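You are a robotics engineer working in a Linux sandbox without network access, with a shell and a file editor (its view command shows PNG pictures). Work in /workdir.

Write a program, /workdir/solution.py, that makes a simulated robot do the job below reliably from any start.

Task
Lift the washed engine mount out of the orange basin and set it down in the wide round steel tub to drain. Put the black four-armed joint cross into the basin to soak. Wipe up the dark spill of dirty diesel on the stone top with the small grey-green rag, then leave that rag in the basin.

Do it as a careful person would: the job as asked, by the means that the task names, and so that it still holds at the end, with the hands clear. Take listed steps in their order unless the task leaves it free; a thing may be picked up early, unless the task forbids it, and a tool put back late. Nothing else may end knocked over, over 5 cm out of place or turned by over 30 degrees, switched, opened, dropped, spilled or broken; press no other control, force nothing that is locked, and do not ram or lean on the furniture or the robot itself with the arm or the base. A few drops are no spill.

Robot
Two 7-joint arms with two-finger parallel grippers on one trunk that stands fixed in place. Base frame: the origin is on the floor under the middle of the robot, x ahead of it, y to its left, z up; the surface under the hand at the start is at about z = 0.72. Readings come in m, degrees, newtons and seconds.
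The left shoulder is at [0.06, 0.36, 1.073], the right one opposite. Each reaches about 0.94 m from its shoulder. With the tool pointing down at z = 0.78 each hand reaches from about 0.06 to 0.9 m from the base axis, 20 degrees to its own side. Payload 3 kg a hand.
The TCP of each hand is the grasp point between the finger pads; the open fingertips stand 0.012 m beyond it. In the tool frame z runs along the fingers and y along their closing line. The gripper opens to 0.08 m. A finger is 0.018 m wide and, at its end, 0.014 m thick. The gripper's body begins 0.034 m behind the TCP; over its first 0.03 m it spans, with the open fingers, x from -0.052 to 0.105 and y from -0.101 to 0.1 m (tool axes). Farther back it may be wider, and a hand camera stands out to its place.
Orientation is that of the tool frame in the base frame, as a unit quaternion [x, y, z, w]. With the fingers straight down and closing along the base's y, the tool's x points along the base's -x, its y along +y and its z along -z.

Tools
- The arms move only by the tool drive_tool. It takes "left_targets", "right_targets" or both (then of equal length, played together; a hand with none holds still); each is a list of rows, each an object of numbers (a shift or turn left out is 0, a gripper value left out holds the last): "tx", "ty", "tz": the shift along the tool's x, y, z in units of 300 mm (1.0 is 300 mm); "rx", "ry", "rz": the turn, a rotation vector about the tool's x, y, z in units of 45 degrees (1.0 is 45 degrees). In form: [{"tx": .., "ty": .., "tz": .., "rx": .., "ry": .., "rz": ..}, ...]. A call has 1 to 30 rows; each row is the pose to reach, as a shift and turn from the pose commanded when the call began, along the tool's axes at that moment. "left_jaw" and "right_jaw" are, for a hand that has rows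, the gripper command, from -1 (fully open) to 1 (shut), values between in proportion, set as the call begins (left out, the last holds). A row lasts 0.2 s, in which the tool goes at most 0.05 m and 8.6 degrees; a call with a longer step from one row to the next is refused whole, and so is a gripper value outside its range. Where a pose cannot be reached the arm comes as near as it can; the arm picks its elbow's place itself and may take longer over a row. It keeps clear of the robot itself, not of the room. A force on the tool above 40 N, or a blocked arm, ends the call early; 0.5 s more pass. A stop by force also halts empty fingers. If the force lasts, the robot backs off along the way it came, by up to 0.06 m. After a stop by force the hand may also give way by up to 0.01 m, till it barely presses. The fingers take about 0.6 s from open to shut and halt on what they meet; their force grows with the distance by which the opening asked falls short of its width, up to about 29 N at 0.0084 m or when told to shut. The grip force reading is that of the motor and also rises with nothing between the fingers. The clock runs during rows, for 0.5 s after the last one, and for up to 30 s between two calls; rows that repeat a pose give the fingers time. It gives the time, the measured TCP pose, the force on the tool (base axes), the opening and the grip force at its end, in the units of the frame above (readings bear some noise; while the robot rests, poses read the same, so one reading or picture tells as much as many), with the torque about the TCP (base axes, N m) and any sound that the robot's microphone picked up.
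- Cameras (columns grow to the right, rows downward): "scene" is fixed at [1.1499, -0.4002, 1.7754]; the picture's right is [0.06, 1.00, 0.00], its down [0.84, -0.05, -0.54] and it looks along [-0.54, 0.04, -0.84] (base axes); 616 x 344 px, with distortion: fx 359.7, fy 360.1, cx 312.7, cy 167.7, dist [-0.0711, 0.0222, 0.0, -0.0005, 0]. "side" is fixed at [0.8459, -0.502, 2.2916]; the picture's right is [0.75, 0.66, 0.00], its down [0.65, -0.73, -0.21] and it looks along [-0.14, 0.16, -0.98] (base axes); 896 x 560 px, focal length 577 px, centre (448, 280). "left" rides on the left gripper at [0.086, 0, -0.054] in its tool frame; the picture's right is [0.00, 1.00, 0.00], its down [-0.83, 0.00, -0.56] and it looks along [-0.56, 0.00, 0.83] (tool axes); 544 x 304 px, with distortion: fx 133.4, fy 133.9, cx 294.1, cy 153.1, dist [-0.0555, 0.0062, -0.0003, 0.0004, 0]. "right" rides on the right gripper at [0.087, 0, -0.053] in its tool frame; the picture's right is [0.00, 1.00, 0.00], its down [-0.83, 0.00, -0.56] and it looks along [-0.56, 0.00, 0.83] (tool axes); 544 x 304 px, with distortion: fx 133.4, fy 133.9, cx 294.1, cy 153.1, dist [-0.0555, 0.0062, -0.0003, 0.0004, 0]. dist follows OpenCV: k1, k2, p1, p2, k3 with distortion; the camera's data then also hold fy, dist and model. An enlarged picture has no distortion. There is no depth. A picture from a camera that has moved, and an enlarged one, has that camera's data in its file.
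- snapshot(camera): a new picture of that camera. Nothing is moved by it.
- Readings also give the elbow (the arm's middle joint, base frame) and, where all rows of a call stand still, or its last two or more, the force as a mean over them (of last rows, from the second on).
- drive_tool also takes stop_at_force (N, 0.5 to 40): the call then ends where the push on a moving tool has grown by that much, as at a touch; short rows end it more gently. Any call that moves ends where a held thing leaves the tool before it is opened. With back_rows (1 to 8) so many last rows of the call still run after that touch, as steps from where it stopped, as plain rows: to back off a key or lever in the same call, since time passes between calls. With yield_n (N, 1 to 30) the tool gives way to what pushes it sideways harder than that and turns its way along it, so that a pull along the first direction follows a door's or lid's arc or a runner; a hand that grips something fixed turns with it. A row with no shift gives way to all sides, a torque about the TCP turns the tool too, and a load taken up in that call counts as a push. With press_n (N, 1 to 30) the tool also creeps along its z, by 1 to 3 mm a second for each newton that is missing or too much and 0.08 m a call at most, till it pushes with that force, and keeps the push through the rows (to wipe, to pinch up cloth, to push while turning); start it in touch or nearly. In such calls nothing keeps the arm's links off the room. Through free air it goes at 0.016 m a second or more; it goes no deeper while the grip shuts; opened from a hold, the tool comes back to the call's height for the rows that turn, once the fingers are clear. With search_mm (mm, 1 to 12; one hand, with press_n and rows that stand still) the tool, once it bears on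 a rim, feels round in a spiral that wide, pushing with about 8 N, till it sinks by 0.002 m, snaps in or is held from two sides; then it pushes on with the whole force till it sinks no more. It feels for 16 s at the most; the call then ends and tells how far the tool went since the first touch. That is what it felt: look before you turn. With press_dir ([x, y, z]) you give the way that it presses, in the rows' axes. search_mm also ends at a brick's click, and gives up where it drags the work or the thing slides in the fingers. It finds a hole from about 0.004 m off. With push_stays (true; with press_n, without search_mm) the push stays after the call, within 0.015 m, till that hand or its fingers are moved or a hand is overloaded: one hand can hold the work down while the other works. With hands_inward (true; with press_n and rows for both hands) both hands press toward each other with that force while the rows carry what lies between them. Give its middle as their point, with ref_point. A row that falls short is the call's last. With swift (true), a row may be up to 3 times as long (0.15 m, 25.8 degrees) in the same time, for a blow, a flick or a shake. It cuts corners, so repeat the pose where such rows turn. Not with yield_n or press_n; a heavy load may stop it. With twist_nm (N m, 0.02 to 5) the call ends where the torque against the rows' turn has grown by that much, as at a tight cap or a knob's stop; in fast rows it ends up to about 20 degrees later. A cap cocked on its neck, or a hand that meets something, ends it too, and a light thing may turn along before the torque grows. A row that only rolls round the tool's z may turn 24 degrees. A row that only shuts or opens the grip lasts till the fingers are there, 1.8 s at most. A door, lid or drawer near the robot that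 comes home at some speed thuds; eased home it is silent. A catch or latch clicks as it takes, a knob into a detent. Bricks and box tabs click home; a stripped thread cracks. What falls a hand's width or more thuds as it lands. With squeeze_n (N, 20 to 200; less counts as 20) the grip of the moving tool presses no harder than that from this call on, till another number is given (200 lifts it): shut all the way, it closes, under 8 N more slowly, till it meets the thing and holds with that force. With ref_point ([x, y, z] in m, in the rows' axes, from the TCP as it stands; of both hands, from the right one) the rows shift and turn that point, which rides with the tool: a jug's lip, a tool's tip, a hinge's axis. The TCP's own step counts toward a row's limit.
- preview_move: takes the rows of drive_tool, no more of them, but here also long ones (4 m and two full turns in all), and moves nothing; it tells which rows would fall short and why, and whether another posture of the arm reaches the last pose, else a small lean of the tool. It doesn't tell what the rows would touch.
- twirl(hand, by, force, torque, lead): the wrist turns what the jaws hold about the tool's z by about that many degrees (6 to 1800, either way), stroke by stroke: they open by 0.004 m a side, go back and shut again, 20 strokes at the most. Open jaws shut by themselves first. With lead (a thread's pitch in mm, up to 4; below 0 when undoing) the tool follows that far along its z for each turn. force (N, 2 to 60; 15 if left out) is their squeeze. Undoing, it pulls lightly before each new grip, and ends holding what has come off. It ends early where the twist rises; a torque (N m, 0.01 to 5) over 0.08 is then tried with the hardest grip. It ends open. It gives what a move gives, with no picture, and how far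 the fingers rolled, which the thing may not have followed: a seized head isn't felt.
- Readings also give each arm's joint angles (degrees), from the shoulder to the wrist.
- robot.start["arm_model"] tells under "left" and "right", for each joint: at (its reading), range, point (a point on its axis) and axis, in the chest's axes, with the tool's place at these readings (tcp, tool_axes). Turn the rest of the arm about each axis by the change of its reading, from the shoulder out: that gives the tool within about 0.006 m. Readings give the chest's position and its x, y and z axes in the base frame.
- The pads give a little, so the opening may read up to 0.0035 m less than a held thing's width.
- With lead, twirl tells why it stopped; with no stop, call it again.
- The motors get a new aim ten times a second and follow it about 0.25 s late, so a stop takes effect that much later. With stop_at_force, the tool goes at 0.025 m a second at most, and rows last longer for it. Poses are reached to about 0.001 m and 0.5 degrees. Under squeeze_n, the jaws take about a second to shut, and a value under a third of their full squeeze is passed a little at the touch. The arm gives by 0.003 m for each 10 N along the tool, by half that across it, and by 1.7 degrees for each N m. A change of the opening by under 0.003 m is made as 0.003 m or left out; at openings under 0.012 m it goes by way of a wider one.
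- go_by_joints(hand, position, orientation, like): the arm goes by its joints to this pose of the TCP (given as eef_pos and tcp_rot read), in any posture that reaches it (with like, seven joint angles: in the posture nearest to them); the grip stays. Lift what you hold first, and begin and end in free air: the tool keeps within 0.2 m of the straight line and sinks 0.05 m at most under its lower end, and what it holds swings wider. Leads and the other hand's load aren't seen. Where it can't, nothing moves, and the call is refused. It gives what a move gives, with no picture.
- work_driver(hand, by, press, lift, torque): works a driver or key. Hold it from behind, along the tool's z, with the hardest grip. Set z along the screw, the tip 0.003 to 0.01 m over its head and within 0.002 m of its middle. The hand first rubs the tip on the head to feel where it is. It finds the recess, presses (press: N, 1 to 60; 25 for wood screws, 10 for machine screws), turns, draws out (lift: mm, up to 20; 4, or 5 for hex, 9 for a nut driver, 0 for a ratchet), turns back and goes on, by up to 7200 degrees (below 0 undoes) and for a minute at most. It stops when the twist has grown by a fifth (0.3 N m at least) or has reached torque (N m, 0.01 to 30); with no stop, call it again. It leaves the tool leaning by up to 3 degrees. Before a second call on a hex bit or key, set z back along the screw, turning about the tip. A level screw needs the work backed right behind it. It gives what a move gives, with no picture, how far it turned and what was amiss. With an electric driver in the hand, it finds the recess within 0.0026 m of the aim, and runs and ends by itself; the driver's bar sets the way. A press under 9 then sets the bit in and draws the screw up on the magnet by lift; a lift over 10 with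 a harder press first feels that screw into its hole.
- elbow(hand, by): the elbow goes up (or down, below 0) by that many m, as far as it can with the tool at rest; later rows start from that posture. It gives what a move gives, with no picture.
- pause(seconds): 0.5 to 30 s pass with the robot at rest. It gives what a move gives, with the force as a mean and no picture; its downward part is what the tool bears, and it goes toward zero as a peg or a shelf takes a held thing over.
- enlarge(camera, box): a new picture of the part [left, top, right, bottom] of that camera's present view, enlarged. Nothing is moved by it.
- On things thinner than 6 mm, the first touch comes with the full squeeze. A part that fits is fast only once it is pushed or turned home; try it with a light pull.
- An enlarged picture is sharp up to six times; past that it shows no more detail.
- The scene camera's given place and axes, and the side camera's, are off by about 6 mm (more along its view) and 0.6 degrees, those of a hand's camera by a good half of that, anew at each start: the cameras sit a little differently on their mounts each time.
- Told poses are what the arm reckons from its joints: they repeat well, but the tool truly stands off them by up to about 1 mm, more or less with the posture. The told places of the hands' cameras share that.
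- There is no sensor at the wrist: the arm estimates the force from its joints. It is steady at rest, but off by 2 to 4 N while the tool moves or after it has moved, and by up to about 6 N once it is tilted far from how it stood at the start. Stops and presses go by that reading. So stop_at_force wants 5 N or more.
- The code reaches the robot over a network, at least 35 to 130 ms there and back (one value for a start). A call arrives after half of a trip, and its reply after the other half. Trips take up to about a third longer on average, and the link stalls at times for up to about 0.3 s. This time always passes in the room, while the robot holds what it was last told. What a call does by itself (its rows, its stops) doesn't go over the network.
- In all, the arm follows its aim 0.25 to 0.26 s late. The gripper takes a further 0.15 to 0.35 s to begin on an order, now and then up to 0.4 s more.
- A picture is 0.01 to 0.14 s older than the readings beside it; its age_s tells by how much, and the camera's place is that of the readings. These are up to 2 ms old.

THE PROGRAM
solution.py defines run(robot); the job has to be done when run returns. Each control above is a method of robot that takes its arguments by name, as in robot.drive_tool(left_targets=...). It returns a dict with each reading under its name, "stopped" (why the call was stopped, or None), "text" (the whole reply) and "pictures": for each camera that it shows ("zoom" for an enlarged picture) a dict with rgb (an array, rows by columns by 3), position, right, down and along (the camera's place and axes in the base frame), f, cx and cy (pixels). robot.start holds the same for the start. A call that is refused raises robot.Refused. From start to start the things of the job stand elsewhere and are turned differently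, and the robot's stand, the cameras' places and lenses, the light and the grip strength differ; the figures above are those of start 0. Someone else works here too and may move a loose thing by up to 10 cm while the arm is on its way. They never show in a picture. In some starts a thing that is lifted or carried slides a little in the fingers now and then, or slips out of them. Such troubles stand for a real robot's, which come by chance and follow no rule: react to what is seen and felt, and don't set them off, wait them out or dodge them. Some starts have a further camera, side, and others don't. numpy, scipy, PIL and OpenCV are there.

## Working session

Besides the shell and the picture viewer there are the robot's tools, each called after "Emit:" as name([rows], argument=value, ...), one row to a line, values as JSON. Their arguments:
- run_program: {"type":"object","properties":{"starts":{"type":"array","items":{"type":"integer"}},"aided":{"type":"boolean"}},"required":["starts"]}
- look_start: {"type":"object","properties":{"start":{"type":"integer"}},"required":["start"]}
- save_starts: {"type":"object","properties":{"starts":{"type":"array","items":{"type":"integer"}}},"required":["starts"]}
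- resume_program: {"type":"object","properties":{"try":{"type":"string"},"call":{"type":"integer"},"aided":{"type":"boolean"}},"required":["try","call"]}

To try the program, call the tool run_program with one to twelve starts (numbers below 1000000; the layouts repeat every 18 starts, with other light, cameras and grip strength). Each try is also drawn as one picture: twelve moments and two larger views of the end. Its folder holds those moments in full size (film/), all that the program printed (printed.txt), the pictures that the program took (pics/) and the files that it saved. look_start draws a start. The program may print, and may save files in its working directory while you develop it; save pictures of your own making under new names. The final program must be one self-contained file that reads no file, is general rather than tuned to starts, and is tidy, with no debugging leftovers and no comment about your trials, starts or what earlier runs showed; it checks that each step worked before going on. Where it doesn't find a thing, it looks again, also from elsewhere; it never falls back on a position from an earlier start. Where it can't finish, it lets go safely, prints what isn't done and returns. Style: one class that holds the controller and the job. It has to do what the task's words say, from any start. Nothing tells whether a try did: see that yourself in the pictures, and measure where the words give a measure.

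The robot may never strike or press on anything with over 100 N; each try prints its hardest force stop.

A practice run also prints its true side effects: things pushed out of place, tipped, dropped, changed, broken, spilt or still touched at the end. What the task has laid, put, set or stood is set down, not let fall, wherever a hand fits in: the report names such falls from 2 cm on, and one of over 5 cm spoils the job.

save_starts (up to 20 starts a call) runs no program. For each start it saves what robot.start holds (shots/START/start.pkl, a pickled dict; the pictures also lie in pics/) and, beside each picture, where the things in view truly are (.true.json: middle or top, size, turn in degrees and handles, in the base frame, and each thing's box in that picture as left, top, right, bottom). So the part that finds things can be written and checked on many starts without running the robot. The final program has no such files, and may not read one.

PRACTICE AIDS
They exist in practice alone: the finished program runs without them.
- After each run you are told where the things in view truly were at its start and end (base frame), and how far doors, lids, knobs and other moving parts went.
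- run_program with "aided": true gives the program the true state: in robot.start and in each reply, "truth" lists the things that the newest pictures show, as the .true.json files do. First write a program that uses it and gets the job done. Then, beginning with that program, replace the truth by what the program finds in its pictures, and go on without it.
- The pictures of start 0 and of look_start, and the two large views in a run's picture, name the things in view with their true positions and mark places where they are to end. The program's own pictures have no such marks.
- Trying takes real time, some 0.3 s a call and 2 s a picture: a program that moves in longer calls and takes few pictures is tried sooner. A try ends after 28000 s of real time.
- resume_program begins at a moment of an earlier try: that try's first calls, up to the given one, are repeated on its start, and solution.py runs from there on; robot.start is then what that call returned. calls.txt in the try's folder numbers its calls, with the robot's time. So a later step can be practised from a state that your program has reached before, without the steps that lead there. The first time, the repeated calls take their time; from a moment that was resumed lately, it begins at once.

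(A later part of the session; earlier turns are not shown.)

```bash
cd /workdir && cat job.py
```

```text
"""Moves the engine mount to the tub, soaks the joint cross and wipes up the diesel spill."""
import itertools

import cv2
import numpy as np
from scipy.signal import fftconvolve
from scipy.spatial.transform import Rotation


class Job:
    """The right hand does the work; the left one stands aside and watches the spill.

    A pose is (x, y, z, yaw, tilt) of the TCP and a spot is (x, y, yaw) of a thing, in metres
    and degrees. With a positive tilt the hand leans back, toward its camera.
    """

    TOP = 0.72
    CLEAR = 0.96
    TRIES = 6
    SHOULDERS = {"left": (0.06, 0.36), "right": (0.06, -0.36)}
    AREA = ((0.60, -0.30), (0.34, 0.58))
    LOOKOUTS = [(x, y) for x in (0.48, 0.76) for y in (-0.65, -0.33, 0.0)]
    LEFT_LOOKOUTS = [(0.38, 0.32, 1.15, -45, 0), (0.55, 0.34, 1.15, -85, 0),
                     (0.28, 0.30, 1.25, -30, 10)]
    REST = (0.40, -0.45, 1.15, 0, 0)

    # Height of the rim, and radii of its two edges, of the floor inside and of the foot outside.
    VESSELS = {
        "basin": dict(rim=0.858, edges=(0.2095, 0.2205), floor=0.108, foot=0.15),
        "tub": dict(rim=0.801, edges=(0.1465, 0.155), floor=0.128, foot=0.14),
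    }
    # Height of the thing's visible face; TCP heights to look at it, to hover, to grip and to
    # carry it; openings of a good grip; the hand's turns from its axis and the hand's tilts.
    THINGS = {
        "mount": dict(face=0.862, look=1.05, hover=0.92, grip=0.835, carry=1.025,
                      width=(0.044, 0.056), turns=(0,), period=180, tilts=(0,)),
        "cross": dict(face=0.740, look=0.98, hover=0.80, grip=0.737, carry=0.92,
                      width=(0.040, 0.064), turns=(45, 33, 57), period=90, tilts=(0, 10, 20)),
        "rag": dict(face=0.728, look=0.98, hover=0.80, grip=0.7338, carry=1.02,
                    width=(-0.01, 0.03), turns=(0, -20, 20, -45, 45, 90), period=180, tilts=(0,)),
    }
    # Boxes in the tool frame: a held cross, open fingers, body, camera with its stalk, flange.
    HAND = (((-0.038, 0.038), (-0.038, 0.038), (-0.010, 0.010)),
            ((-0.009, 0.009), (-0.056, 0.056), (-0.034, 0.012)),
            ((-0.028, 0.028), (-0.101, 0.101), (-0.140, -0.034)),
            ((-0.052, 0.105), (-0.020, 0.020), (-0.096, -0.034)),
            ((-0.045, 0.045), (-0.045, 0.045), (-0.170, -0.100)))

    def __init__(self, robot):
        self.robot = robot
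        self.state = dict(robot.start)
        self.cameras = dict(robot.start["pictures"])
        self.fixed_cameras = [name for name in self.cameras if name not in self.SHOULDERS]
        self.hand_points = [
            np.array(list(itertools.product(*[
                np.linspace(low, high, 2 + int((high - low) / 0.015)) for low, high in box])))
            for box in self.HAND]
        self.stone = {}
        self.vessels = {}
        self.places = {}
        self.spill_views = {}
        self.vacated = None
        self.held = None
        self.picked_at = None

    # ------------------------------------------------------------------ geometry

    @staticmethod
    def wrap(angle, period=360):
        return (angle + period / 2) % period - period / 2

    @staticmethod
    def heading(yaw):
        return np.array([np.cos(np.radians(yaw)), np.sin(np.radians(yaw))])

    @staticmethod
    def apart(a, b):
        return float(np.hypot(a[0] - b[0], a[1] - b[1]))

    @staticmethod
    def rotation(pose):
        return Rotation.from_euler("ZY", [pose[3], 180 - pose[4]], degrees=True)

    def at_height(self, pose, z):
        """The pose slid along the fingers to that height."""
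        back = (z - pose[2]) * np.tan(np.radians(pose[4])) * self.heading(pose[3])
        return np.array([pose[0] - back[0], pose[1] - back[1], z, pose[3], pose[4]])

    def wrist_yaw(self, point, yaw, hand="right"):
        """The same yaw, counted from the middle of the wrist's range at that point."""
        x, y = np.subtract(point[:2], self.SHOULDERS[hand])
        middle = np.degrees(np.arctan2(y, x)) + 45
        return middle + self.wrap(yaw - middle)

    @staticmethod
    def trace(way, step, turn):
        """Poses along the way, about a step and a turn apart; the first one is left out."""
        poses = []
        for a, b in zip(np.array(way[:-1], float), np.array(way[1:], float)):
            parts = max(np.linalg.norm((b - a)[:3]) / step, np.linalg.norm((b - a)[3:]) / turn)
            count = max(1, int(np.ceil(parts - 0.15)))
            poses += [a + (b - a) * (i + 1) / count for i in range(count)]
        return poses

    def clearance(self, way):
        """The least room between each box of the hand and the vessels or the top."""
        poses = [way[0], *self.trace(way, 0.015, 10)]
        frames = [(np.array(pose[:3]), self.rotation(pose).as_matrix().T) for pose in poses]
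        room = []
        for index, box in enumerate(self.hand_points):
            points = np.concatenate([origin + box @ axes for origin, axes in frames])
            z = points[:, 2]
            gaps = [z - self.TOP] if index > 1 else []
            for name, centre in self.vessels.items():
                size = self.VESSELS[name]
                radius = np.linalg.norm(points[:, :2] - centre, axis=1)
                inner = np.interp(z, (self.TOP, size["rim"]), (size["floor"], size["edges"][0]))
                outer = np.interp(z, (self.TOP, size["rim"]), (size["foot"], size["edges"][1]))
                side = np.maximum(inner - radius, radius - outer)
                above = np.hypot(np.maximum(side, 0), z - size["rim"])
                gaps.append(np.where(z > size["rim"], above, side))
            room.append(np.min(gaps))
        return np.array(room)

    def inside(self, name, point):
        return self.apart(point, self.vessels[name]) < self.VESSELS[name]["floor"]

    # -------------------------------------------------------------------- motion

    def frame(self, hand):
        return (np.array(self.state[hand + "_eef_pos"]),
                Rotation.from_quat(self.state[hand + "_tcp_rot"]))

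    def pose(self, hand="right"):
        position, rotation = self.frame(hand)
        axes = rotation.as_matrix()
        yaw = np.degrees(np.arctan2(-axes[0, 1], axes[1, 1]))
        tilt = np.degrees(np.arctan2(axes[:2, 2] @ self.heading(yaw), -axes[2, 2]))
        return np.array([*position, self.wrist_yaw(position, yaw, hand), tilt])

    def rows(self, poses, hand="right"):
        position, rotation = self.frame(hand)
        rows = []
        for pose in poses:
            shift = rotation.inv().apply(pose[:3] - position) / 0.3
            turn = np.degrees((rotation.inv() * self.rotation(pose)).as_rotvec()) / 45
            rows.append(dict(zip(("tx", "ty", "tz", "rx", "ry", "rz"),
                                 map(float, [*shift, *turn]))))
        return rows

    def drive(self, *way, hand="right", step=0.04, **options):
        """Moves through the poses; returns why the robot stopped early, or None."""
        while len(way):
            poses = self.trace([self.pose(hand), *way], step, 7)
            rows = {hand + "_targets": self.rows(poses[:30], hand)}
            self.state.update(self.robot.drive_tool(**rows, **options))
            if self.state["stopped"]:
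                if "left the tool" in self.state["stopped"]:
                    self.lose()
                return self.state["stopped"]
            if np.linalg.norm(self.pose(hand)[:3] - poses[:30][-1][:3]) > 0.03:
                return "the arm fell short"
            way = poses[30:]
        return None

    def route(self, goal):
        """The way to a goal in free air that first leaves the things on the top."""
        here = self.pose()
        level = min(goal[2], self.CLEAR)
        return [goal] if here[2] > level - 0.01 else [self.at_height(here, level), goal]

    def travel(self, goal):
        for _ in range(2):
            stop = self.drive(*self.route(goal))
            if not stop:
                return
        raise RuntimeError("the hand could not move freely: " + stop)

    def reachable(self, way):
        poses = self.trace([self.pose(), *self.route(way[0]), *way[1:]], 0.1, 20)
        poses = poses[::-1][::1 + len(poses) // 31][::-1]
        try:
            reply = self.robot.preview_move(right_targets=self.rows(poses))
        except self.robot.Refused:
            return False
        return "fall short" not in reply["text"]

    def choose(self, options, load=False):
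        """Of (penalty, way) options, the reachable way that leaves the hand the most room."""
        ranked = []
        for penalty, way in options:
            room = self.clearance(way)
            turn = abs(way[0][3] - self.pose()[3])
            if room[1:].min() > 0.003:
                squeeze = np.maximum(0.035 - room[0 if load else 1:], 0) / 0.01
                ranked.append(((squeeze ** 2).sum() + penalty + turn / 360, way))
        ranked.sort(key=lambda option: option[0])
        return next((way for _, way in ranked[:20] if self.reachable(way)), None)

    def set_jaws(self, opening):
        jaw = float(np.clip(1 - opening / 0.04, -1, 1))
        for _ in range(3):
            self.state.update(self.robot.drive_tool(right_targets=[{"tx": 0.0}] * 4, right_jaw=jaw))
            if not self.state["stopped"]:
                return

    def touch_down(self, lowest, force):
        """Creeps toward the pose until a touch that a second push confirms."""
        for _ in range(5):
            before = self.pose()[2]
            stop = self.drive(lowest, step=0.002, stop_at_force=force)
            z = self.pose()[2]
            if not stop or "left the tool" in stop or before - z < 0.003 or z < lowest[2] + 0.012:
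                return

    # -------------------------------------------------------------------- seeing

    @staticmethod
    def project(pic, points):
        """Picture columns and rows of base-frame points, and their depth."""
        rays = np.asarray(points, float) - pic["position"]
        depth = np.maximum(rays @ pic["along"], 1e-3)
        x, y = rays @ pic["right"] / depth, rays @ pic["down"] / depth
        if pic.get("dist") is not None:
            k1, k2, p1, p2, k3 = pic["dist"]
            r = np.minimum(x * x + y * y, 9.0)
            scale = 1 + r * (k1 + r * (k2 + r * k3))
            x, y = (x * scale + 2 * p1 * x * y + p2 * (r + 2 * x * x),
                    y * scale + 2 * p2 * x * y + p1 * (r + 2 * y * y))
        return pic["cx"] + pic["f"] * x, pic["cy"] + pic.get("fy", pic["f"]) * y, depth

    def look(self, camera, centre=None, half=0.0, z=TOP):
        """A new picture, enlarged on a level rectangle if one is given."""
        view = dict(self.cameras[camera])
        notes = dict(camera=camera)
        if camera in self.SHOULDERS:
            position, rotation = self.frame(camera)
            change = rotation * Rotation.from_quat(self.robot.start[camera + "_tcp_rot"]).inv()
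            offset = np.subtract(view["position"], self.robot.start[camera + "_eef_pos"])
            view["position"] = position + change.apply(offset)
            view.update({key: change.apply(view[key]) for key in ("right", "down", "along")})
            notes["hand"] = (position, rotation.as_matrix(), self.state[camera + "_opening"])
        if centre is not None:
            corners = [[*(centre[:2] + np.multiply(half, signs)), z]
                       for signs in itertools.product((-1, 0, 1), repeat=2)]
            u, v, _ = self.project(view, corners)
            height, width = view["rgb"].shape[:2]
            box = np.clip([u.min(), v.min(), u.max(), v.max()], 0, [width, height] * 2)
            if min(box[2:] - box[:2]) > 12:
                reply = self.robot.enlarge(camera=camera, box=[int(edge) for edge in box])
                return dict(reply["pictures"]["zoom"], **notes)
        return dict(self.robot.snapshot(camera=camera)["pictures"][camera], **notes)

    @staticmethod
    def grid(centre, half, cell):
        counts = np.round(np.broadcast_to(half, 2) / cell)
        lines = [centre[i] + cell * np.arange(-counts[i], counts[i] + 1) for i in (0, 1)]
        return np.stack(np.meshgrid(*lines, indexing="ij"), -1)

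    def plan_view(self, pic, grid, z):
        """The picture laid flat on a level grid, and which of the cells it really shows."""
        points = np.dstack([grid, np.full(grid.shape[:2], z)])
        u, v, depth = self.project(pic, points)
        height, width = pic["rgb"].shape[:2]
        seen = (depth > 0.02) & (u > 1) & (u < width - 1) & (v > 1) & (v < height - 1)
        if "hand" in pic:
            position, axes, opening = pic["hand"]
            eye, rays = (pic["position"] - position) @ axes, (points - pic["position"]) @ axes
            passing = eye + rays * ((0.009 - eye[0]) / np.minimum(rays[..., :1], -1e-6))
            beside = abs(passing[..., 1]) > 0.4 * opening - 0.002
            seen &= passing[..., 2] > np.where(beside, 0.015, -0.02)
        rgb = pic["rgb"].astype(np.float32)
        if seen.any():
            pixels = pic["f"] * (grid[1, 0, 0] - grid[0, 0, 0]) / np.median(depth[seen])
            if pixels > 1.3:
                rgb = cv2.GaussianBlur(rgb, (0, 0), 0.4 * pixels)
        flat = cv2.remap(rgb, np.float32(u - 0.5), np.float32(v - 0.5), cv2.INTER_LINEAR,
                         borderMode=cv2.BORDER_REPLICATE)
        return flat, seen

    def bare_top(self, pic, grid):
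        """The cells of the top that no vessel covers or hides."""
        bare = np.ones(grid.shape[:2], bool)
        eye = np.asarray(pic["position"])
        for name, centre in self.vessels.items():
            size = self.VESSELS[name]
            for z, radius in ((self.TOP, size["foot"]), (size["rim"], size["edges"][1])):
                crossing = grid + (eye[:2] - grid) * (z - self.TOP) / (eye[2] - self.TOP)
                bare &= np.linalg.norm(crossing - centre, axis=2) > radius + 0.01
        return bare

    @staticmethod
    def edge_field(rgb, seen):
        """Edge directions as complex numbers of the doubled angle, near 1 in size at an edge."""
        level = cv2.GaussianBlur(np.log(rgb + 20), (0, 0), 0.7)
        along_x, along_y = np.gradient(level, axis=(0, 1))
        slope = along_x + 1j * along_y
        field = (slope ** 2).mean(2) / ((abs(slope) ** 2).mean(2) + 0.04 ** 2)
        return field * cv2.erode(np.uint8(seen), np.ones((5, 5), np.uint8))

    @staticmethod
    def best_match(grid, centre, half, scores):
        """The highest score within the searched rectangle and its spot; scores: (yaw, map)."""
        outside = (abs(grid - centre[:2]) > half).any(2)
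        best = (-1.0, None)
        for yaw, score in scores:
            score = np.where(outside, -1, score)
            cell = np.unravel_index(score.argmax(), score.shape)
            if score[cell] > best[0]:
                best = (score[cell], np.array([*grid[cell], yaw]))
        return best

    def find_vessel(self, name, pics, centre, half, cell=0.002):
< truncated lines 315-457 >
...the arm comfortably gets."""
        arm = np.subtract(point[:2], (back, 0)) - self.SHOULDERS["right"]
        reach = np.linalg.norm(arm)
        self.travel([*(self.SHOULDERS["right"] + arm / reach * np.clip(reach, 0.28, 0.72)),
                     z, 0, 0])

    def views(self, near):
        """Pictures of the work area from one place after another, with what each covers."""
        for centre in sorted(self.LOOKOUTS, key=lambda c: (c[0], self.apart(c, near))):
            self.stand_over(centre, 1.12, back=0.06)
            yield self.look("right", centre, (0.22, 0.25)), centre, (0.21, 0.22)
        self.stand_over(self.REST, 1.2)
        for camera in ["left", *self.fixed_cameras]:
            yield (self.look(camera, *self.AREA), *self.AREA)

    def sight(self, thing, near, half, **options):
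        """Looks for a thing near a point with the working hand's camera."""
        find = {"mount": self.find_mount, "cross": self.find_cross, "rag": self.find_rag}[thing]
        pic = self.look("right", near, half + 0.075, self.THINGS[thing]["face"])
        spot = find(pic, near, half, **options)
        if spot is not None:
            self.places[thing] = spot
        return spot

    def locate(self, thing):
        """The thing's spot as seen from right above it; first where it was last known."""
        find = {"mount": self.find_mount, "cross": self.find_cross, "rag": self.find_rag}[thing]
        last = self.places.get(thing)
        guesses = (find(*view) for view in self.views(self.pose() if last is None else last))
        for guess in itertools.chain([last], guesses):
            if guess is not None:
                self.stand_over(guess, self.THINGS[thing]["look"])
                spot = self.sight(thing, guess, 0.12)
                if spot is not None:
                    return spot
        raise RuntimeError(f"the {thing} is nowhere to be seen")

    def locate_vessel(self, name, pics):
        """Finds a vessel in the pictures or from elsewhere, and measures it from above."""
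        guesses = (self.find_vessel(name, [pic], centre, np.add(half, 0.1), 0.004)
                   for pic, centre, half in self.views(self.pose()))
        for guess in itertools.chain([self.find_vessel(name, pics, *self.AREA, 0.004)], guesses):
            if guess is not None:
                self.stand_over(guess, 1.2, back=0.13)
                centre = self.find_vessel(name, [self.look("right")], guess, 0.12)
                if centre is not None:
                    self.vessels[name] = centre
                    return
        raise RuntimeError(f"the {name} is nowhere to be seen")

    def vessel_moved(self, name):
        """Looks whether a vessel has been moved, and notes its new place."""
        pics = [self.look(camera) for camera in ("scene", "left")]
        centre = self.find_vessel(name, pics, self.vessels[name], 0.13, 0.004)
        if centre is None or self.apart(centre, self.vessels[name]) < 0.035:
            return False
        self.vessels[name] = centre
        return True

    def locate_spill(self):
        """Parks the left hand where it sees the spill, and notes who else sees it."""
        for lookout in self.LEFT_LOOKOUTS:
            if self.drive(lookout, hand="left"):
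                continue
            for camera, (centre, half) in itertools.product(
                    ["left", *self.fixed_cameras], [((0.48, -0.08), 0.22), self.AREA]):
                if camera not in self.spill_views:
                    pic = self.look(camera, centre, half)
                    spill = self.find_spill(pic, centre, half)
                    if spill is not None and all(self.apart(spill, other) < 0.06
                                                 for other in self.spill_views.values()):
                        self.spill_views[camera] = spill
                    if self.places.get("rag") is None:
                        self.places["rag"] = self.find_rag(pic, centre, half)
            if self.spill_views:
                self.places["spill"] = next(iter(self.spill_views.values()))
                return

    # ------------------------------------------------------------------- handling

    def lose(self):
        """Notes that the held thing has left the fingers, about where the hand is."""
        if self.held:
            self.places[self.held] = self.pose()[:2]
        self.held = None

    def still_held(self):
        opening = self.state["right_opening"]
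        if self.held == "rag" and opening < 0.001:
            below = self.pose()[:3] - (0, 0, 0.03)
            cloth, _ = self.rag_cells(self.look("right"), self.grid(below, 0.02, 0.002), below[2])
            if cloth.mean() < 0.1:
                self.lose()
        elif self.held != "rag" and (opening < 0.008 or self.state["right_finger_force"] < 4):
            self.lose()
        return self.held is not None

    def carry(self, goal, step=0.025):
        """Moves the held thing through free air; False if it has slipped out."""
        for _ in range(2):
            stop = self.drive(goal, step=step)
            if not self.still_held():
                return False
            if not stop:
                return True
        raise RuntimeError(f"the {self.held} could not be carried: {stop}")

    def plan_grip(self, thing, spot):
        """The poses from which to look at the thing, to hover over it and to grip it."""
        size = self.THINGS[thing]
        options = []
        for turn, side, tilt in itertools.product(
                size["turns"], range(0, 360, size["period"]), size["tilts"]):
            grip = np.array([*spot[:2], size["grip"] + 0.0001 * tilt,
                             self.wrist_yaw(spot, spot[2] + turn + side), tilt])
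            options.append((abs(turn - size["turns"][0]) / 12 + tilt / 10,
                            [self.at_height(grip, size["look"]),
                             self.at_height(grip, size["hover"]), grip]))
        way = self.choose(options, load=thing == "cross")
        if way is None:
            raise RuntimeError(f"the hand has no room to grip the {thing}")
        return way

    def close_on(self, thing, grip):
        """Sinks round the thing and shuts the fingers; False if it isn't as expected."""
        if not self.drive(grip + (0, 0, 0.005, 0, 0), step=0.003, stop_at_force=8):
            self.drive(grip, step=0.0015, stop_at_force=6)
        if self.pose()[2] > grip[2] + (0.02 if thing == "rag" else 0.004):
            return False
        self.set_jaws(0)
        narrowest, widest = self.THINGS[thing]["width"]
        return narrowest < self.state["right_opening"] < widest

    def fetch(self, thing):
        """Finds a thing, grips it and lifts it, as often as it is moved or slips out."""
        size = self.THINGS[thing]
        doubted = None
        for _ in range(self.TRIES):
            self.set_jaws(0.08)
            spot = self.locate(thing)
            self.travel(self.plan_grip(thing, spot)[0])
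            spot = self.sight(thing, spot, 0.03)
            if spot is None:
                continue
            look, hover, grip = self.plan_grip(thing, spot)
            self.travel(look)
            if self.drive(hover, step=0.03):
                continue
            if doubted is None or self.apart(spot, doubted) > 0.01:
                near = self.sight(thing, spot, 0.03, lenient=True)
                if near is None or self.apart(near, spot) > 0.012:
                    doubted = spot
                    continue
            if self.close_on(thing, grip):
                self.held, self.picked_at = thing, grip
                if self.carry(self.at_height(grip, size["carry"]), step=0.02):
                    return spot
        raise RuntimeError(f"the {thing} could not be picked up")

    def lower(self, rest):
        """Lowers the held thing till it stands; False if it is lost or meets something early."""
        thing = self.held
        early = self.drive(self.at_height(rest, rest[2] + 0.045), step=0.005, stop_at_force=10)
        if early and self.pose()[2] > rest[2] + 0.06 or not self.still_held():
            return False
        self.touch_down(rest - (0, 0, 0.008, 0, 0), 12 if thing == "mount" else 6)
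        return self.held is not None

    def release(self):
        self.set_jaws(self.state["right_opening"] + (0.04 if self.held == "rag" else 0.018))
        self.lose()

    def deliver(self, thing, vessel, offsets, rest_z):
        """Takes a held thing to the first reachable offset from a vessel's middle and leaves it."""
        carry_z = self.THINGS[thing]["carry"]
        for _ in range(self.TRIES):
            options = []
            for (rank, offset), yaw in itertools.product(enumerate(offsets), (0, 45, -45, 90)):
                rest = np.array([*(self.vessels[vessel] + offset), rest_z, yaw, 0])
                options.append((rank + abs(yaw) / 20, [self.at_height(rest, carry_z), rest]))
            way = self.choose(options)
            if way is None:
                raise RuntimeError(f"the hand cannot reach into the {vessel}")
            if not self.carry(way[0]):
                return False
            if self.vessel_moved(vessel):
                continue
            if self.lower(way[1]) and not self.vessel_moved(vessel):
                self.release()
                self.travel(self.at_height(self.pose(), self.THINGS[thing]["look"]))
                spot = self.sight(thing, way[1], 0.06)
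                return spot is not None and self.inside(vessel, spot)
            if not self.held or not self.carry(self.at_height(self.pose(), carry_z)):
                return False
        raise RuntimeError(f"something is in the way of the {thing} in the {vessel}")

    # -------------------------------------------------------------------- the job

    def survey(self):
        for name in self.VESSELS:
            self.locate_vessel(name, [self.cameras[camera] for camera in ("scene", "left", "right")])

    def free_spot(self, distance):
        """An offset in the basin along the strip that the mount has left, toward the middle."""
        offset, along = self.vacated[:2], self.heading(self.vacated[2])
        return offset + distance * along * (1 if offset @ along < 0 else -1)

    def move_mount(self):
        self.places["mount"] = self.vessels["basin"]
        for _ in range(self.TRIES):
            spot = self.fetch("mount")
            if self.vacated is None:
                self.vacated = spot - (*self.vessels["basin"], 0)
            inward = self.SHOULDERS["right"] - self.vessels["tub"]
            offsets = [inward / np.linalg.norm(inward) * d for d in (0, 0.02, 0.04, 0.055)]
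            if self.deliver("mount", "tub", offsets, self.THINGS["mount"]["grip"]):
                return
        raise RuntimeError("the mount would not stay in the tub")

    def soak_cross(self):
        for _ in range(self.TRIES):
            self.fetch("cross")
            if self.deliver("cross", "basin", [self.free_spot(-0.012)], 0.741):
                return
        raise RuntimeError("the cross would not stay in the basin")

    def strokes(self, centre, yaw, z):
        """Back-and-forth passes over a point, along the fingers' closing line."""
        return [[np.array([*(centre + lane * self.heading(yaw) + side * self.heading(yaw + 90)),
                           z, yaw, 0]) for side in (0.04, -0.04, 0)]
                for lane in (-0.014, 0.014, 0)]

    def rub(self, centre):
        """Lays the held rag on the spill and rubs it about under the fingertips."""
        size = self.THINGS["rag"]
        options = []
        for yaw in range(-60, 181, 15):
            rest = np.array([*centre, size["grip"] + 0.002, yaw, 0])
            passes = itertools.chain(*self.strokes(centre, yaw, rest[2]))
            options.append((0, [self.at_height(rest, size["carry"]), rest, *passes]))
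        way = self.choose(options)
        if way is None:
            raise RuntimeError("the hand has no room over the spill")
        if not self.carry(way[0], step=0.04) or not self.lower(way[1]):
            return
        self.release()
        self.drive(self.at_height(way[1], size["hover"] + 0.03), step=0.02)
        spot = self.sight("rag", centre, 0.05)
        if spot is None:
            return
        rest = np.array([*spot[:2], *way[1][2:]])
        self.set_jaws(0.012)
        self.drive(self.at_height(rest, rest[2] + 0.035), step=0.02)
        self.touch_down(rest - (0, 0, 0.005, 0, 0), 6)
        for index in range(10):
            stroke = self.strokes(centre, rest[3], self.pose()[2])[index % 3]
            if self.drive(*stroke, step=0.008, press_n=5):
                break
        self.places["rag"] = self.pose()[:2]
        self.drive(self.at_height(self.pose(), size["hover"]), step=0.015)

    def wipe_spill(self):
        if not self.spill_views:
            raise RuntimeError("the spill is nowhere to be seen")
        centre = self.places["spill"]
        for attempt in range(self.TRIES):
            if not self.held:
                self.fetch("rag")
            self.rub(centre)
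            if not self.held:
                self.fetch("rag")
            films = [self.residue(self.look(camera, seen, 0.11), seen) - seen
                     for camera, seen in self.spill_views.items()]
            film = max(films, key=len)
            if len(film) < (5 if attempt == 0 else 25):
                return
            centre = self.places["spill"] + 0.7 * film.mean(0)
        raise RuntimeError("some of the spill would not come off")

    def leave_rag(self):
        for _ in range(self.TRIES):
            if not self.held:
                self.fetch("rag")
            if self.deliver("rag", "basin", [self.free_spot(0.06)], 0.764):
                return
        raise RuntimeError("the rag would not stay in the basin")

    def withdraw(self):
        """Puts back whatever is still in the fingers and takes the hand clear."""
        if self.held and self.carry(self.at_height(self.picked_at, self.THINGS[self.held]["carry"])):
            self.lower(self.picked_at)
        self.set_jaws(0.08)
        self.travel(self.REST)

    def work(self):
        steps = [("set the engine mount down in the tub", self.move_mount),
                 ("put the joint cross into the basin", self.soak_cross),
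                 ("wipe up the spill", self.wipe_spill),
                 ("leave the rag in the basin", self.leave_rag)]
        try:
            self.locate_spill()
            self.survey()
            while steps:
                steps[0][1]()
                steps.pop(0)
        except (RuntimeError, self.robot.Refused) as reason:
            print(f"Stopped, as {reason}. Not done: {'; '.join(name for name, _ in steps)}.")
        try:
            self.withdraw()
        except (RuntimeError, self.robot.Refused) as reason:
            print(f"The hand could not be taken clear, as {reason}.")


def run(robot):
    Job(robot).work()
```

```bash
cd /workdir && python sm.py 016; cat tail.py; cat mk.sh; cat sm.py
```

```text
016_start2 locate m1 x1 r3 rub2 resleft<(57, 2)> | vmin 0.28 | 
016_start3 locate m1 x1 r2 rub1 | vmin 0.26 | 
016_start5 locate m1 x1 r2 rub1 [69]nocross | vmin 0.28 | 
016_start6 locate m1 x1 r3 rub2 [69]nocross resside<(276, 2)> | vmin 0.28 | 
016_start7 locate m2 x1 r3 rub2 [40]LEFT [41]lost resside<(80, 2)> | vmin 0.37 | 
016_start8 locate m1 x1 r3 rub2 [69]nocross resside<(295, 2)> | vmin 0.29 | 
016_start11 locate m2 x1 r2 rub1 [41]LEFT [42]lost [92]nocross | vmin 0.30 | 
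016_start13 locate m1 x1 r2 rub1 | vmin 0.28 | 
016_start14 locate m1 x1 r2 rub1 [70]nocross | vmin 0.28 | 
016_start15 locate m1 x0 r0 rub0 [59]SHORT [60]SHORT | vmin 0.46 | Stopped, as the hand could not move freely: the arm fell short. Not done: set the engine mount down in the tub; put the joint cross into the basin; wipe up the spill; leave the rag in the basin.
016_start16 locate m1 x1 r7 rub6 resside<(309, 2)> resside<(208, 2)> resside<(220, 2)> resside<(129, 2)> resside<(212, 2)> resside<(219, 2)> | vmin 0.31 | Stopped, as some of the spill would not come off. Not done: wipe up the spill; leave the rag in the basin.
016_start17 locate m2 x0 r0 rub0 [60]nomount [61]undelivered [67]nomount [70]nomount [73]nomount [76]nomount [82]nomount [88]nomount [91]nomount [101]nomount | vmin 0.38 | Stopped, as the mount is nowhere to be seen. Not done: set the engine mount down in the tub; put the joint cross into the basin; wipe up the spill; leave the rag in the basin.


# ---- development tracing (not part of the final program)
import builtins as _b, time as _t, functools as _f, traceback as _tb
_log = open('log.txt', 'w')
def _fmt(x):
    if isinstance(x, dict): return '<pic %s>' % x.get('camera') if 'rgb' in x else '{..}'
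    if isinstance(x, np.ndarray): return np.array2string(x, precision=3, suppress_small=True, separator=',').replace(' ', '') if x.size < 8 else '<%s>' % (x.shape,)
    if isinstance(x, (list, tuple)): return '[' + ','.join(_fmt(i) for i in x[:3]) + (',..' if len(x) > 3 and not np.isscalar(x[0]) else ''.join(',' + _fmt(i) for i in x[3:6])) + ']'
    if isinstance(x, (float, np.floating)): return '%.3f' % x
    return str(x)[:90]
_depth = [0]
def _w(s): _b.print('  ' * _depth[0] + s, file=_log, flush=True)
def _trace(name, enter=False, state=False, args=True):
    raw = Job.__dict__[name]; static = isinstance(raw, staticmethod); fn = raw.__func__ if static else raw
    def g(*a, **k):
        shown = (' '.join(_fmt(i) for i in (a if static else a[1:])) + ' ' + ' '.join(f'{n}={_fmt(v)}' for n, v in k.items())) if args else ''
        if enter: _w(f'> {name} {shown}'); _depth[0] += 1
        try: r = fn(*a, **k)
        finally:
            if enter: _depth[0] -= 1
        s = ''
        if state:
            S = a[0].state; s = f" | t={S['time']:.1f} p={_fmt(a[0].pose())} F={S['right_wrist_force']} o={S['right_opening']} g={S['right_finger_force']}" + (' JAWSTOP passed its limit' if name == 'set_jaws' and S['stopped'] else '')
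        _w(f"{'< ' if enter else ''}{name} {'' if enter else shown} -> {_fmt(r)}{s}")
        return r
    setattr(Job, name, staticmethod(g) if static else g)
for _n in ('move_mount', 'soak_cross', 'wipe_spill', 'leave_rag', 'fetch', 'deliver', 'rub', 'locate', 'locate_spill', 'withdraw'): _trace(_n, enter=True)
for _n in ('drive', 'set_jaws'): _trace(_n, state=True)
for _n in ('find_vessel', 'find_mount', 'find_cross', 'find_rag', 'find_spill', 'residue', 'still_held', 'vessel_moved'): _trace(_n)
for _n in ('best_match', 'choose', 'reachable'): _trace(_n, args=False)
_run = run
def run(robot):
    job = Job(robot)
    try: job.work()
    except Exception: _w(_tb.format_exc()); _b.print(_tb.format_exc()[-600:])
    _w(f"END vessels={ {k: _fmt(v) for k, v in job.vessels.items()} } spill={ {k: _fmt(v) for k, v in job.spill_views.items()} } cpu={_t.process_time():.0f}")
    if 'spill' in job.places:
        pic = job.look('side' if 'side' in job.cameras else 'scene', job.places['spill'], 0.1)
        cv2.imwrite('spill_end.png', job.plan_view(pic, job.grid(job.places['spill'], 0.09, 0.0006), 0.72)[0][:, :, ::-1].astype(np.uint8))
#!/bin/bash
cd /workdir; cat job.py tail.py > solution.py; python -m py_compile solution.py
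import sys,glob,re
from dev import *
ims=[]
for d in sorted(glob.glob(f'runs/{sys.argv[1]}_start*'),key=lambda d:int(d.split('start')[1])):
    L=open(d+'/log.txt').read().splitlines(); ev=[]
    n=lambda p:sum(1 for l in L if re.search(p,l))
    ev.append('locate m%d x%d r%d rub%d'%(n('> locate mount'),n('> locate cross'),n('> locate rag'),n('> rub')))
    for i,l in enumerate(L):
        t=l.strip()
        if 'passed its limit' in l: ev.append(f'[{i+1}]40N')
        if 'left the tool' in l or 'held thing' in l: ev.append(f'[{i+1}]LEFT')
        if 'fell short' in l or 'blocked' in l: ev.append(f'[{i+1}]SHORT')
        if t.startswith('still_held') and t.endswith('False'): ev.append(f'[{i+1}]lost')
        if t.startswith('vessel_moved') and t.endswith('True'): ev.append(f'[{i+1}]VMOVED')
        if re.match(r'find_(mount|cross|rag) <pic right>',t) and t.endswith('None'): ev.append(f'[{i+1}]no'+t.split()[0][5:]+('*' if 'lenient' in t else ''))
        if t.startswith('< deliver') and t.endswith('False'): ev.append(f'[{i+1}]undelivered')
        if t.startswith('residue') and not t.endswith('[]'): ev.append('res'+t.split()[2][:-1]+t.split('->')[1].strip())
        if 'Traceback' in l: ev.append('CRASH')
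    vs=[float(re.search(r'\[(-?[\d.]+)',L[i-1]).group(1)) for i,l in enumerate(L) if l.strip().startswith('find_vessel') and '0.130' in l]
    print(d[5:],' '.join(ev),'| vmin %.2f'%min(vs or [0]),'|',open(d+'/printed.txt').read().strip()[:200])
    if os.path.exists(d+'/spill_end.png'): ims.append(label(cv2.resize(cv2.imread(d+'/spill_end.png')[:,:,::-1],(240,240)),d[5:]))
if ims: sheet(ims,6,'v/s.png')
```

```bash
cd /workdir && sed -n 312,460p job.py
```

```text
    def find_vessel(self, name, pics, centre, half, cell=0.002):
        """Matches the two edges of the rim; several cameras may disagree by two cells."""
        size = self.VESSELS[name]
        grid = self.grid(centre, np.add(half, 0.23), cell)
        local = self.grid((0, 0), 0.23, cell) @ [1, 1j]
        ring = sum(np.maximum(1 - abs(abs(local) - radius) / cell, 0) for radius in size["edges"])
        ring = ring / ring.sum() * np.exp(-2j * np.angle(local))
        total = 0
        for pic in pics:
            field = self.edge_field(*self.plan_view(pic, grid, size["rim"]))
            score = fftconvolve(field, ring, "same").real
            if len(pics) > 1:
                score = 0.85 * cv2.dilate(score, np.ones((5, 5))) + 0.15 * cv2.blur(score, (5, 5))
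            total = total + score / len(pics)
        score, spot = self.best_match(grid, centre, half, [(0, total)])
        return spot[:2] if score > 0.3 else None

    def find_mount(self, pic, centre, half, lenient=False):
        """Matches the bright top edges of the two plates, 0.128 m long and 0.044 m apart."""
        grid = self.grid(centre, np.max(half) + 0.085, 0.001)
        rgb, seen = self.plan_view(pic, grid, self.THINGS["mount"]["face"])
        level = np.log(rgb.min(2) + 15)
        middle = level.shape[0] // 2
        length = np.zeros((1, 161), np.float32)
        length[0, 17:144], length[0, :15], length[0, -15:] = 1 / 127, -1 / 127, -1 / 127

        def match(yaw):
            turn = cv2.getRotationMatrix2D((middle, middle), 90 - yaw, 1)
            turned = cv2.blur(cv2.warpAffine(level, turn, level.shape), (5, 3))
            shown = np.uint8(cv2.warpAffine(np.float32(seen), turn, level.shape) > 0.99)
            steps = np.array([turned - np.roll(turned, side, 0) for side in (5, -5)])
            ridge = np.clip(steps.min(0) / 0.4, -0.3, 1) + np.clip(steps / 0.5, -0.5, 1).mean(0)
            ridge *= 0.5 * cv2.erode(shown, np.ones((13, 5), np.uint8))
            bar = cv2.filter2D(ridge, -1, length, borderType=cv2.BORDER_CONSTANT)
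            bars = np.array([np.roll(bar, side, 0) for side in (22, -22)])
            return cv2.warpAffine(0.5 * (bars.min(0) + bars.mean(0)), turn, level.shape,
                                  flags=cv2.INTER_LINEAR | cv2.WARP_INVERSE_MAP)

        score, spot = self.best_match(grid, centre, half,
                                      ((yaw, match(yaw)) for yaw in range(0, 180, 3)))
        faint = lenient or self.inside("tub", spot)
        return spot if score > (0.22 if faint else 0.38) else None

    def find_cross(self, pic, centre, half, lenient=False):
        """Matches the shading of a four-armed body and the streaks along its polished pins."""
        cell = 0.001 if np.max(half) < 0.16 else 0.0015
        grid = self.grid(centre, np.add(half, 0.06), cell)
        rgb, seen = self.plan_view(pic, grid, self.THINGS["cross"]["face"])
        field = self.edge_field(rgb, seen)
        level = cv2.GaussianBlur(np.log(rgb.mean(2) + 15), (0, 0), 0.001 / cell)
        local = self.grid((0, 0), 0.056, cell) @ [1, 1j]
        disc = (abs(local) < 0.054) / (abs(local) < 0.054).sum()
        variance = fftconvolve(level ** 2, disc, "same") - fftconvolve(level, disc, "same") ** 2
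        spread = np.sqrt(np.maximum(variance, 0) + 0.12 ** 2)
        shown = fftconvolve(seen, disc, "same") > (0.6 if lenient else 0.85)
        soaking = np.linalg.norm(grid - self.vessels["basin"], axis=2) < 0.11

        def likeness(pattern):
            pattern = pattern - (pattern * disc).sum()
            pattern /= np.sqrt((pattern ** 2 * disc).sum())
            return fftconvolve(level, pattern * disc, "same") / spread

        def match(yaw):
            turn = np.exp(1j * np.radians(yaw))
            across, out = np.sort(np.abs([(local / turn).real, (local / turn).imag]), axis=0)
            body = (across < 0.012) & (out < 0.031) | (abs(local) < 0.023)
            pins = (across < 0.011) & (out >= 0.031) & (out < 0.049)
            gleam = (across < 0.005) & (out > 0.032) & (out < 0.046)
            shadow = -0.8 * np.clip((0.040 - abs(local)) / 0.018, 0, 1)
            shade = likeness(np.select([gleam, pins, body], [0.3, -0.6, -1.0], shadow))
            if soaking.any():
                lighter = likeness(np.select([gleam, pins, body], [1.0, 0.5, 0.5], 0.0))
                shade = np.where(soaking, np.maximum(shade, lighter), shade)
            streaks = []
            for arm in turn * np.array([1, 1j, -1, -1j]):
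                pin = (abs((local / arm).real - 0.039) < 0.006) & (abs((local / arm).imag) < 0.009)
                streaks.append(fftconvolve(-(field / arm ** 2).real, pin / pin.sum(), "same"))
            streaks = np.sort(streaks, axis=0)
            return shown * (0.5 * shade + 0.25 * (streaks.mean(0) + streaks[:2].mean(0)))

        score, spot = self.best_match(grid, centre, half,
                                      ((yaw, match(yaw)) for yaw in range(0, 90, 5)))
        return spot if score > (0.3 if lenient else 0.43) else None

    def tints(self, pic, grid, z):
        """How much greener and warmer than the stone each cell is, and where that can be told."""
        rgb, seen = self.plan_view(pic, grid, z)
        red, green, blue = np.log(cv2.GaussianBlur(rgb, (0, 0), 1.3) + 8).transpose(2, 0, 1)
        tints = np.dstack([green - (red + blue) / 2, red - blue, (red + green + blue) / 3])
        stone = seen & self.bare_top(pic, grid)
        if stone.sum() > 8000 or pic["camera"] not in self.stone and stone.any():
            self.stone[pic["camera"]] = np.median(tints[stone], axis=0)
        greener, warmer, lighter = (tints - self.stone.get(pic["camera"], 0)).transpose(2, 0, 1)
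        return greener, warmer, seen & (lighter > -0.8)

    def rag_cells(self, pic, grid, z):
        greener, warmer, clear = self.tints(pic, grid, z)
        return clear & (greener > 0.02) & (greener < 0.075) & (warmer > 0.035), warmer

    @staticmethod
    def patches(mask, grid, centre, half):
        """The solid patches of a mask that lie in the searched rectangle, largest first."""
        disc = cv2.getStructuringElement(cv2.MORPH_ELLIPSE, (7, 7))
        count, labels = cv2.connectedComponents(cv2.morphologyEx(
            cv2.morphologyEx(np.uint8(mask), cv2.MORPH_CLOSE, np.ones((3, 3))),
            cv2.MORPH_OPEN, disc))
        found = sorted((labels == i for i in range(1, count)), key=np.sum, reverse=True)
        return [patch for patch in found if 250 < patch.sum() < 8000
                and (abs(grid[patch].mean(0) - centre[:2]) <= half).all()]

    def find_rag(self, pic, centre, half, lenient=False):
        """A yellowish green patch: a point of cloth near its middle, and its long axis."""
        grid = self.grid(centre, np.add(half, 0.09), 0.002)
        mask, warmer = self.rag_cells(pic, grid, self.THINGS["rag"]["face"])
        for patch in self.patches(mask, grid, centre, np.add(half, 0.01 * lenient)):
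            if warmer[patch].mean() > 0.055:
                offsets = (grid[patch] - grid[patch].mean(0)) @ [1, 1j]
                depth = cv2.distanceTransform(np.uint8(patch), cv2.DIST_L2, 3)[patch]
                middle = np.where(depth >= min(4, depth.max()), abs(offsets), 1).argmin()
                return np.array([*grid[patch][middle], np.angle((offsets ** 2).sum(), True) / 2])
        return None

    def find_spill(self, pic, centre, half):
        """The middle of a green patch on the top that is no warmer than the stone."""
        grid = self.grid(centre, np.add(half, 0.06), 0.002)
        greener, warmer, clear = self.tints(pic, grid, self.TOP)
        mask = clear & self.bare_top(pic, grid) & (greener > 0.018)
        for patch in self.patches(mask, grid, centre, half):
            if warmer[patch].mean() < 0.04 and greener[patch].mean() > 0.025:
                return grid[patch].mean(0)
        return None

    def residue(self, pic, centre):
        """The cells round the spill's place that still show a film of diesel."""
        grid = self.grid(centre, 0.11, 0.002)
        greener, warmer, clear = self.tints(pic, grid, self.TOP)
        near = np.linalg.norm(grid - centre, axis=2) < 0.07
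        film = clear & near & self.bare_top(pic, grid) & (greener - 0.08 * warmer > 0.013)
        return grid[cv2.morphologyEx(np.uint8(film), cv2.MORPH_OPEN, np.ones((3, 3))) > 0]

    # ------------------------------------------------------------------ searching

    def stand_over(self, point, z, back=0.0):
        """Takes the hand over a point, or as near as the arm comfortably gets."""
        arm = np.subtract(point[:2], (back, 0)) - self.SHOULDERS["right"]
        reach = np.linalg.norm(arm)
        self.travel([*(self.SHOULDERS["right"] + arm / reach * np.clip(reach, 0.28, 0.72)),
                     z, 0, 0])
```

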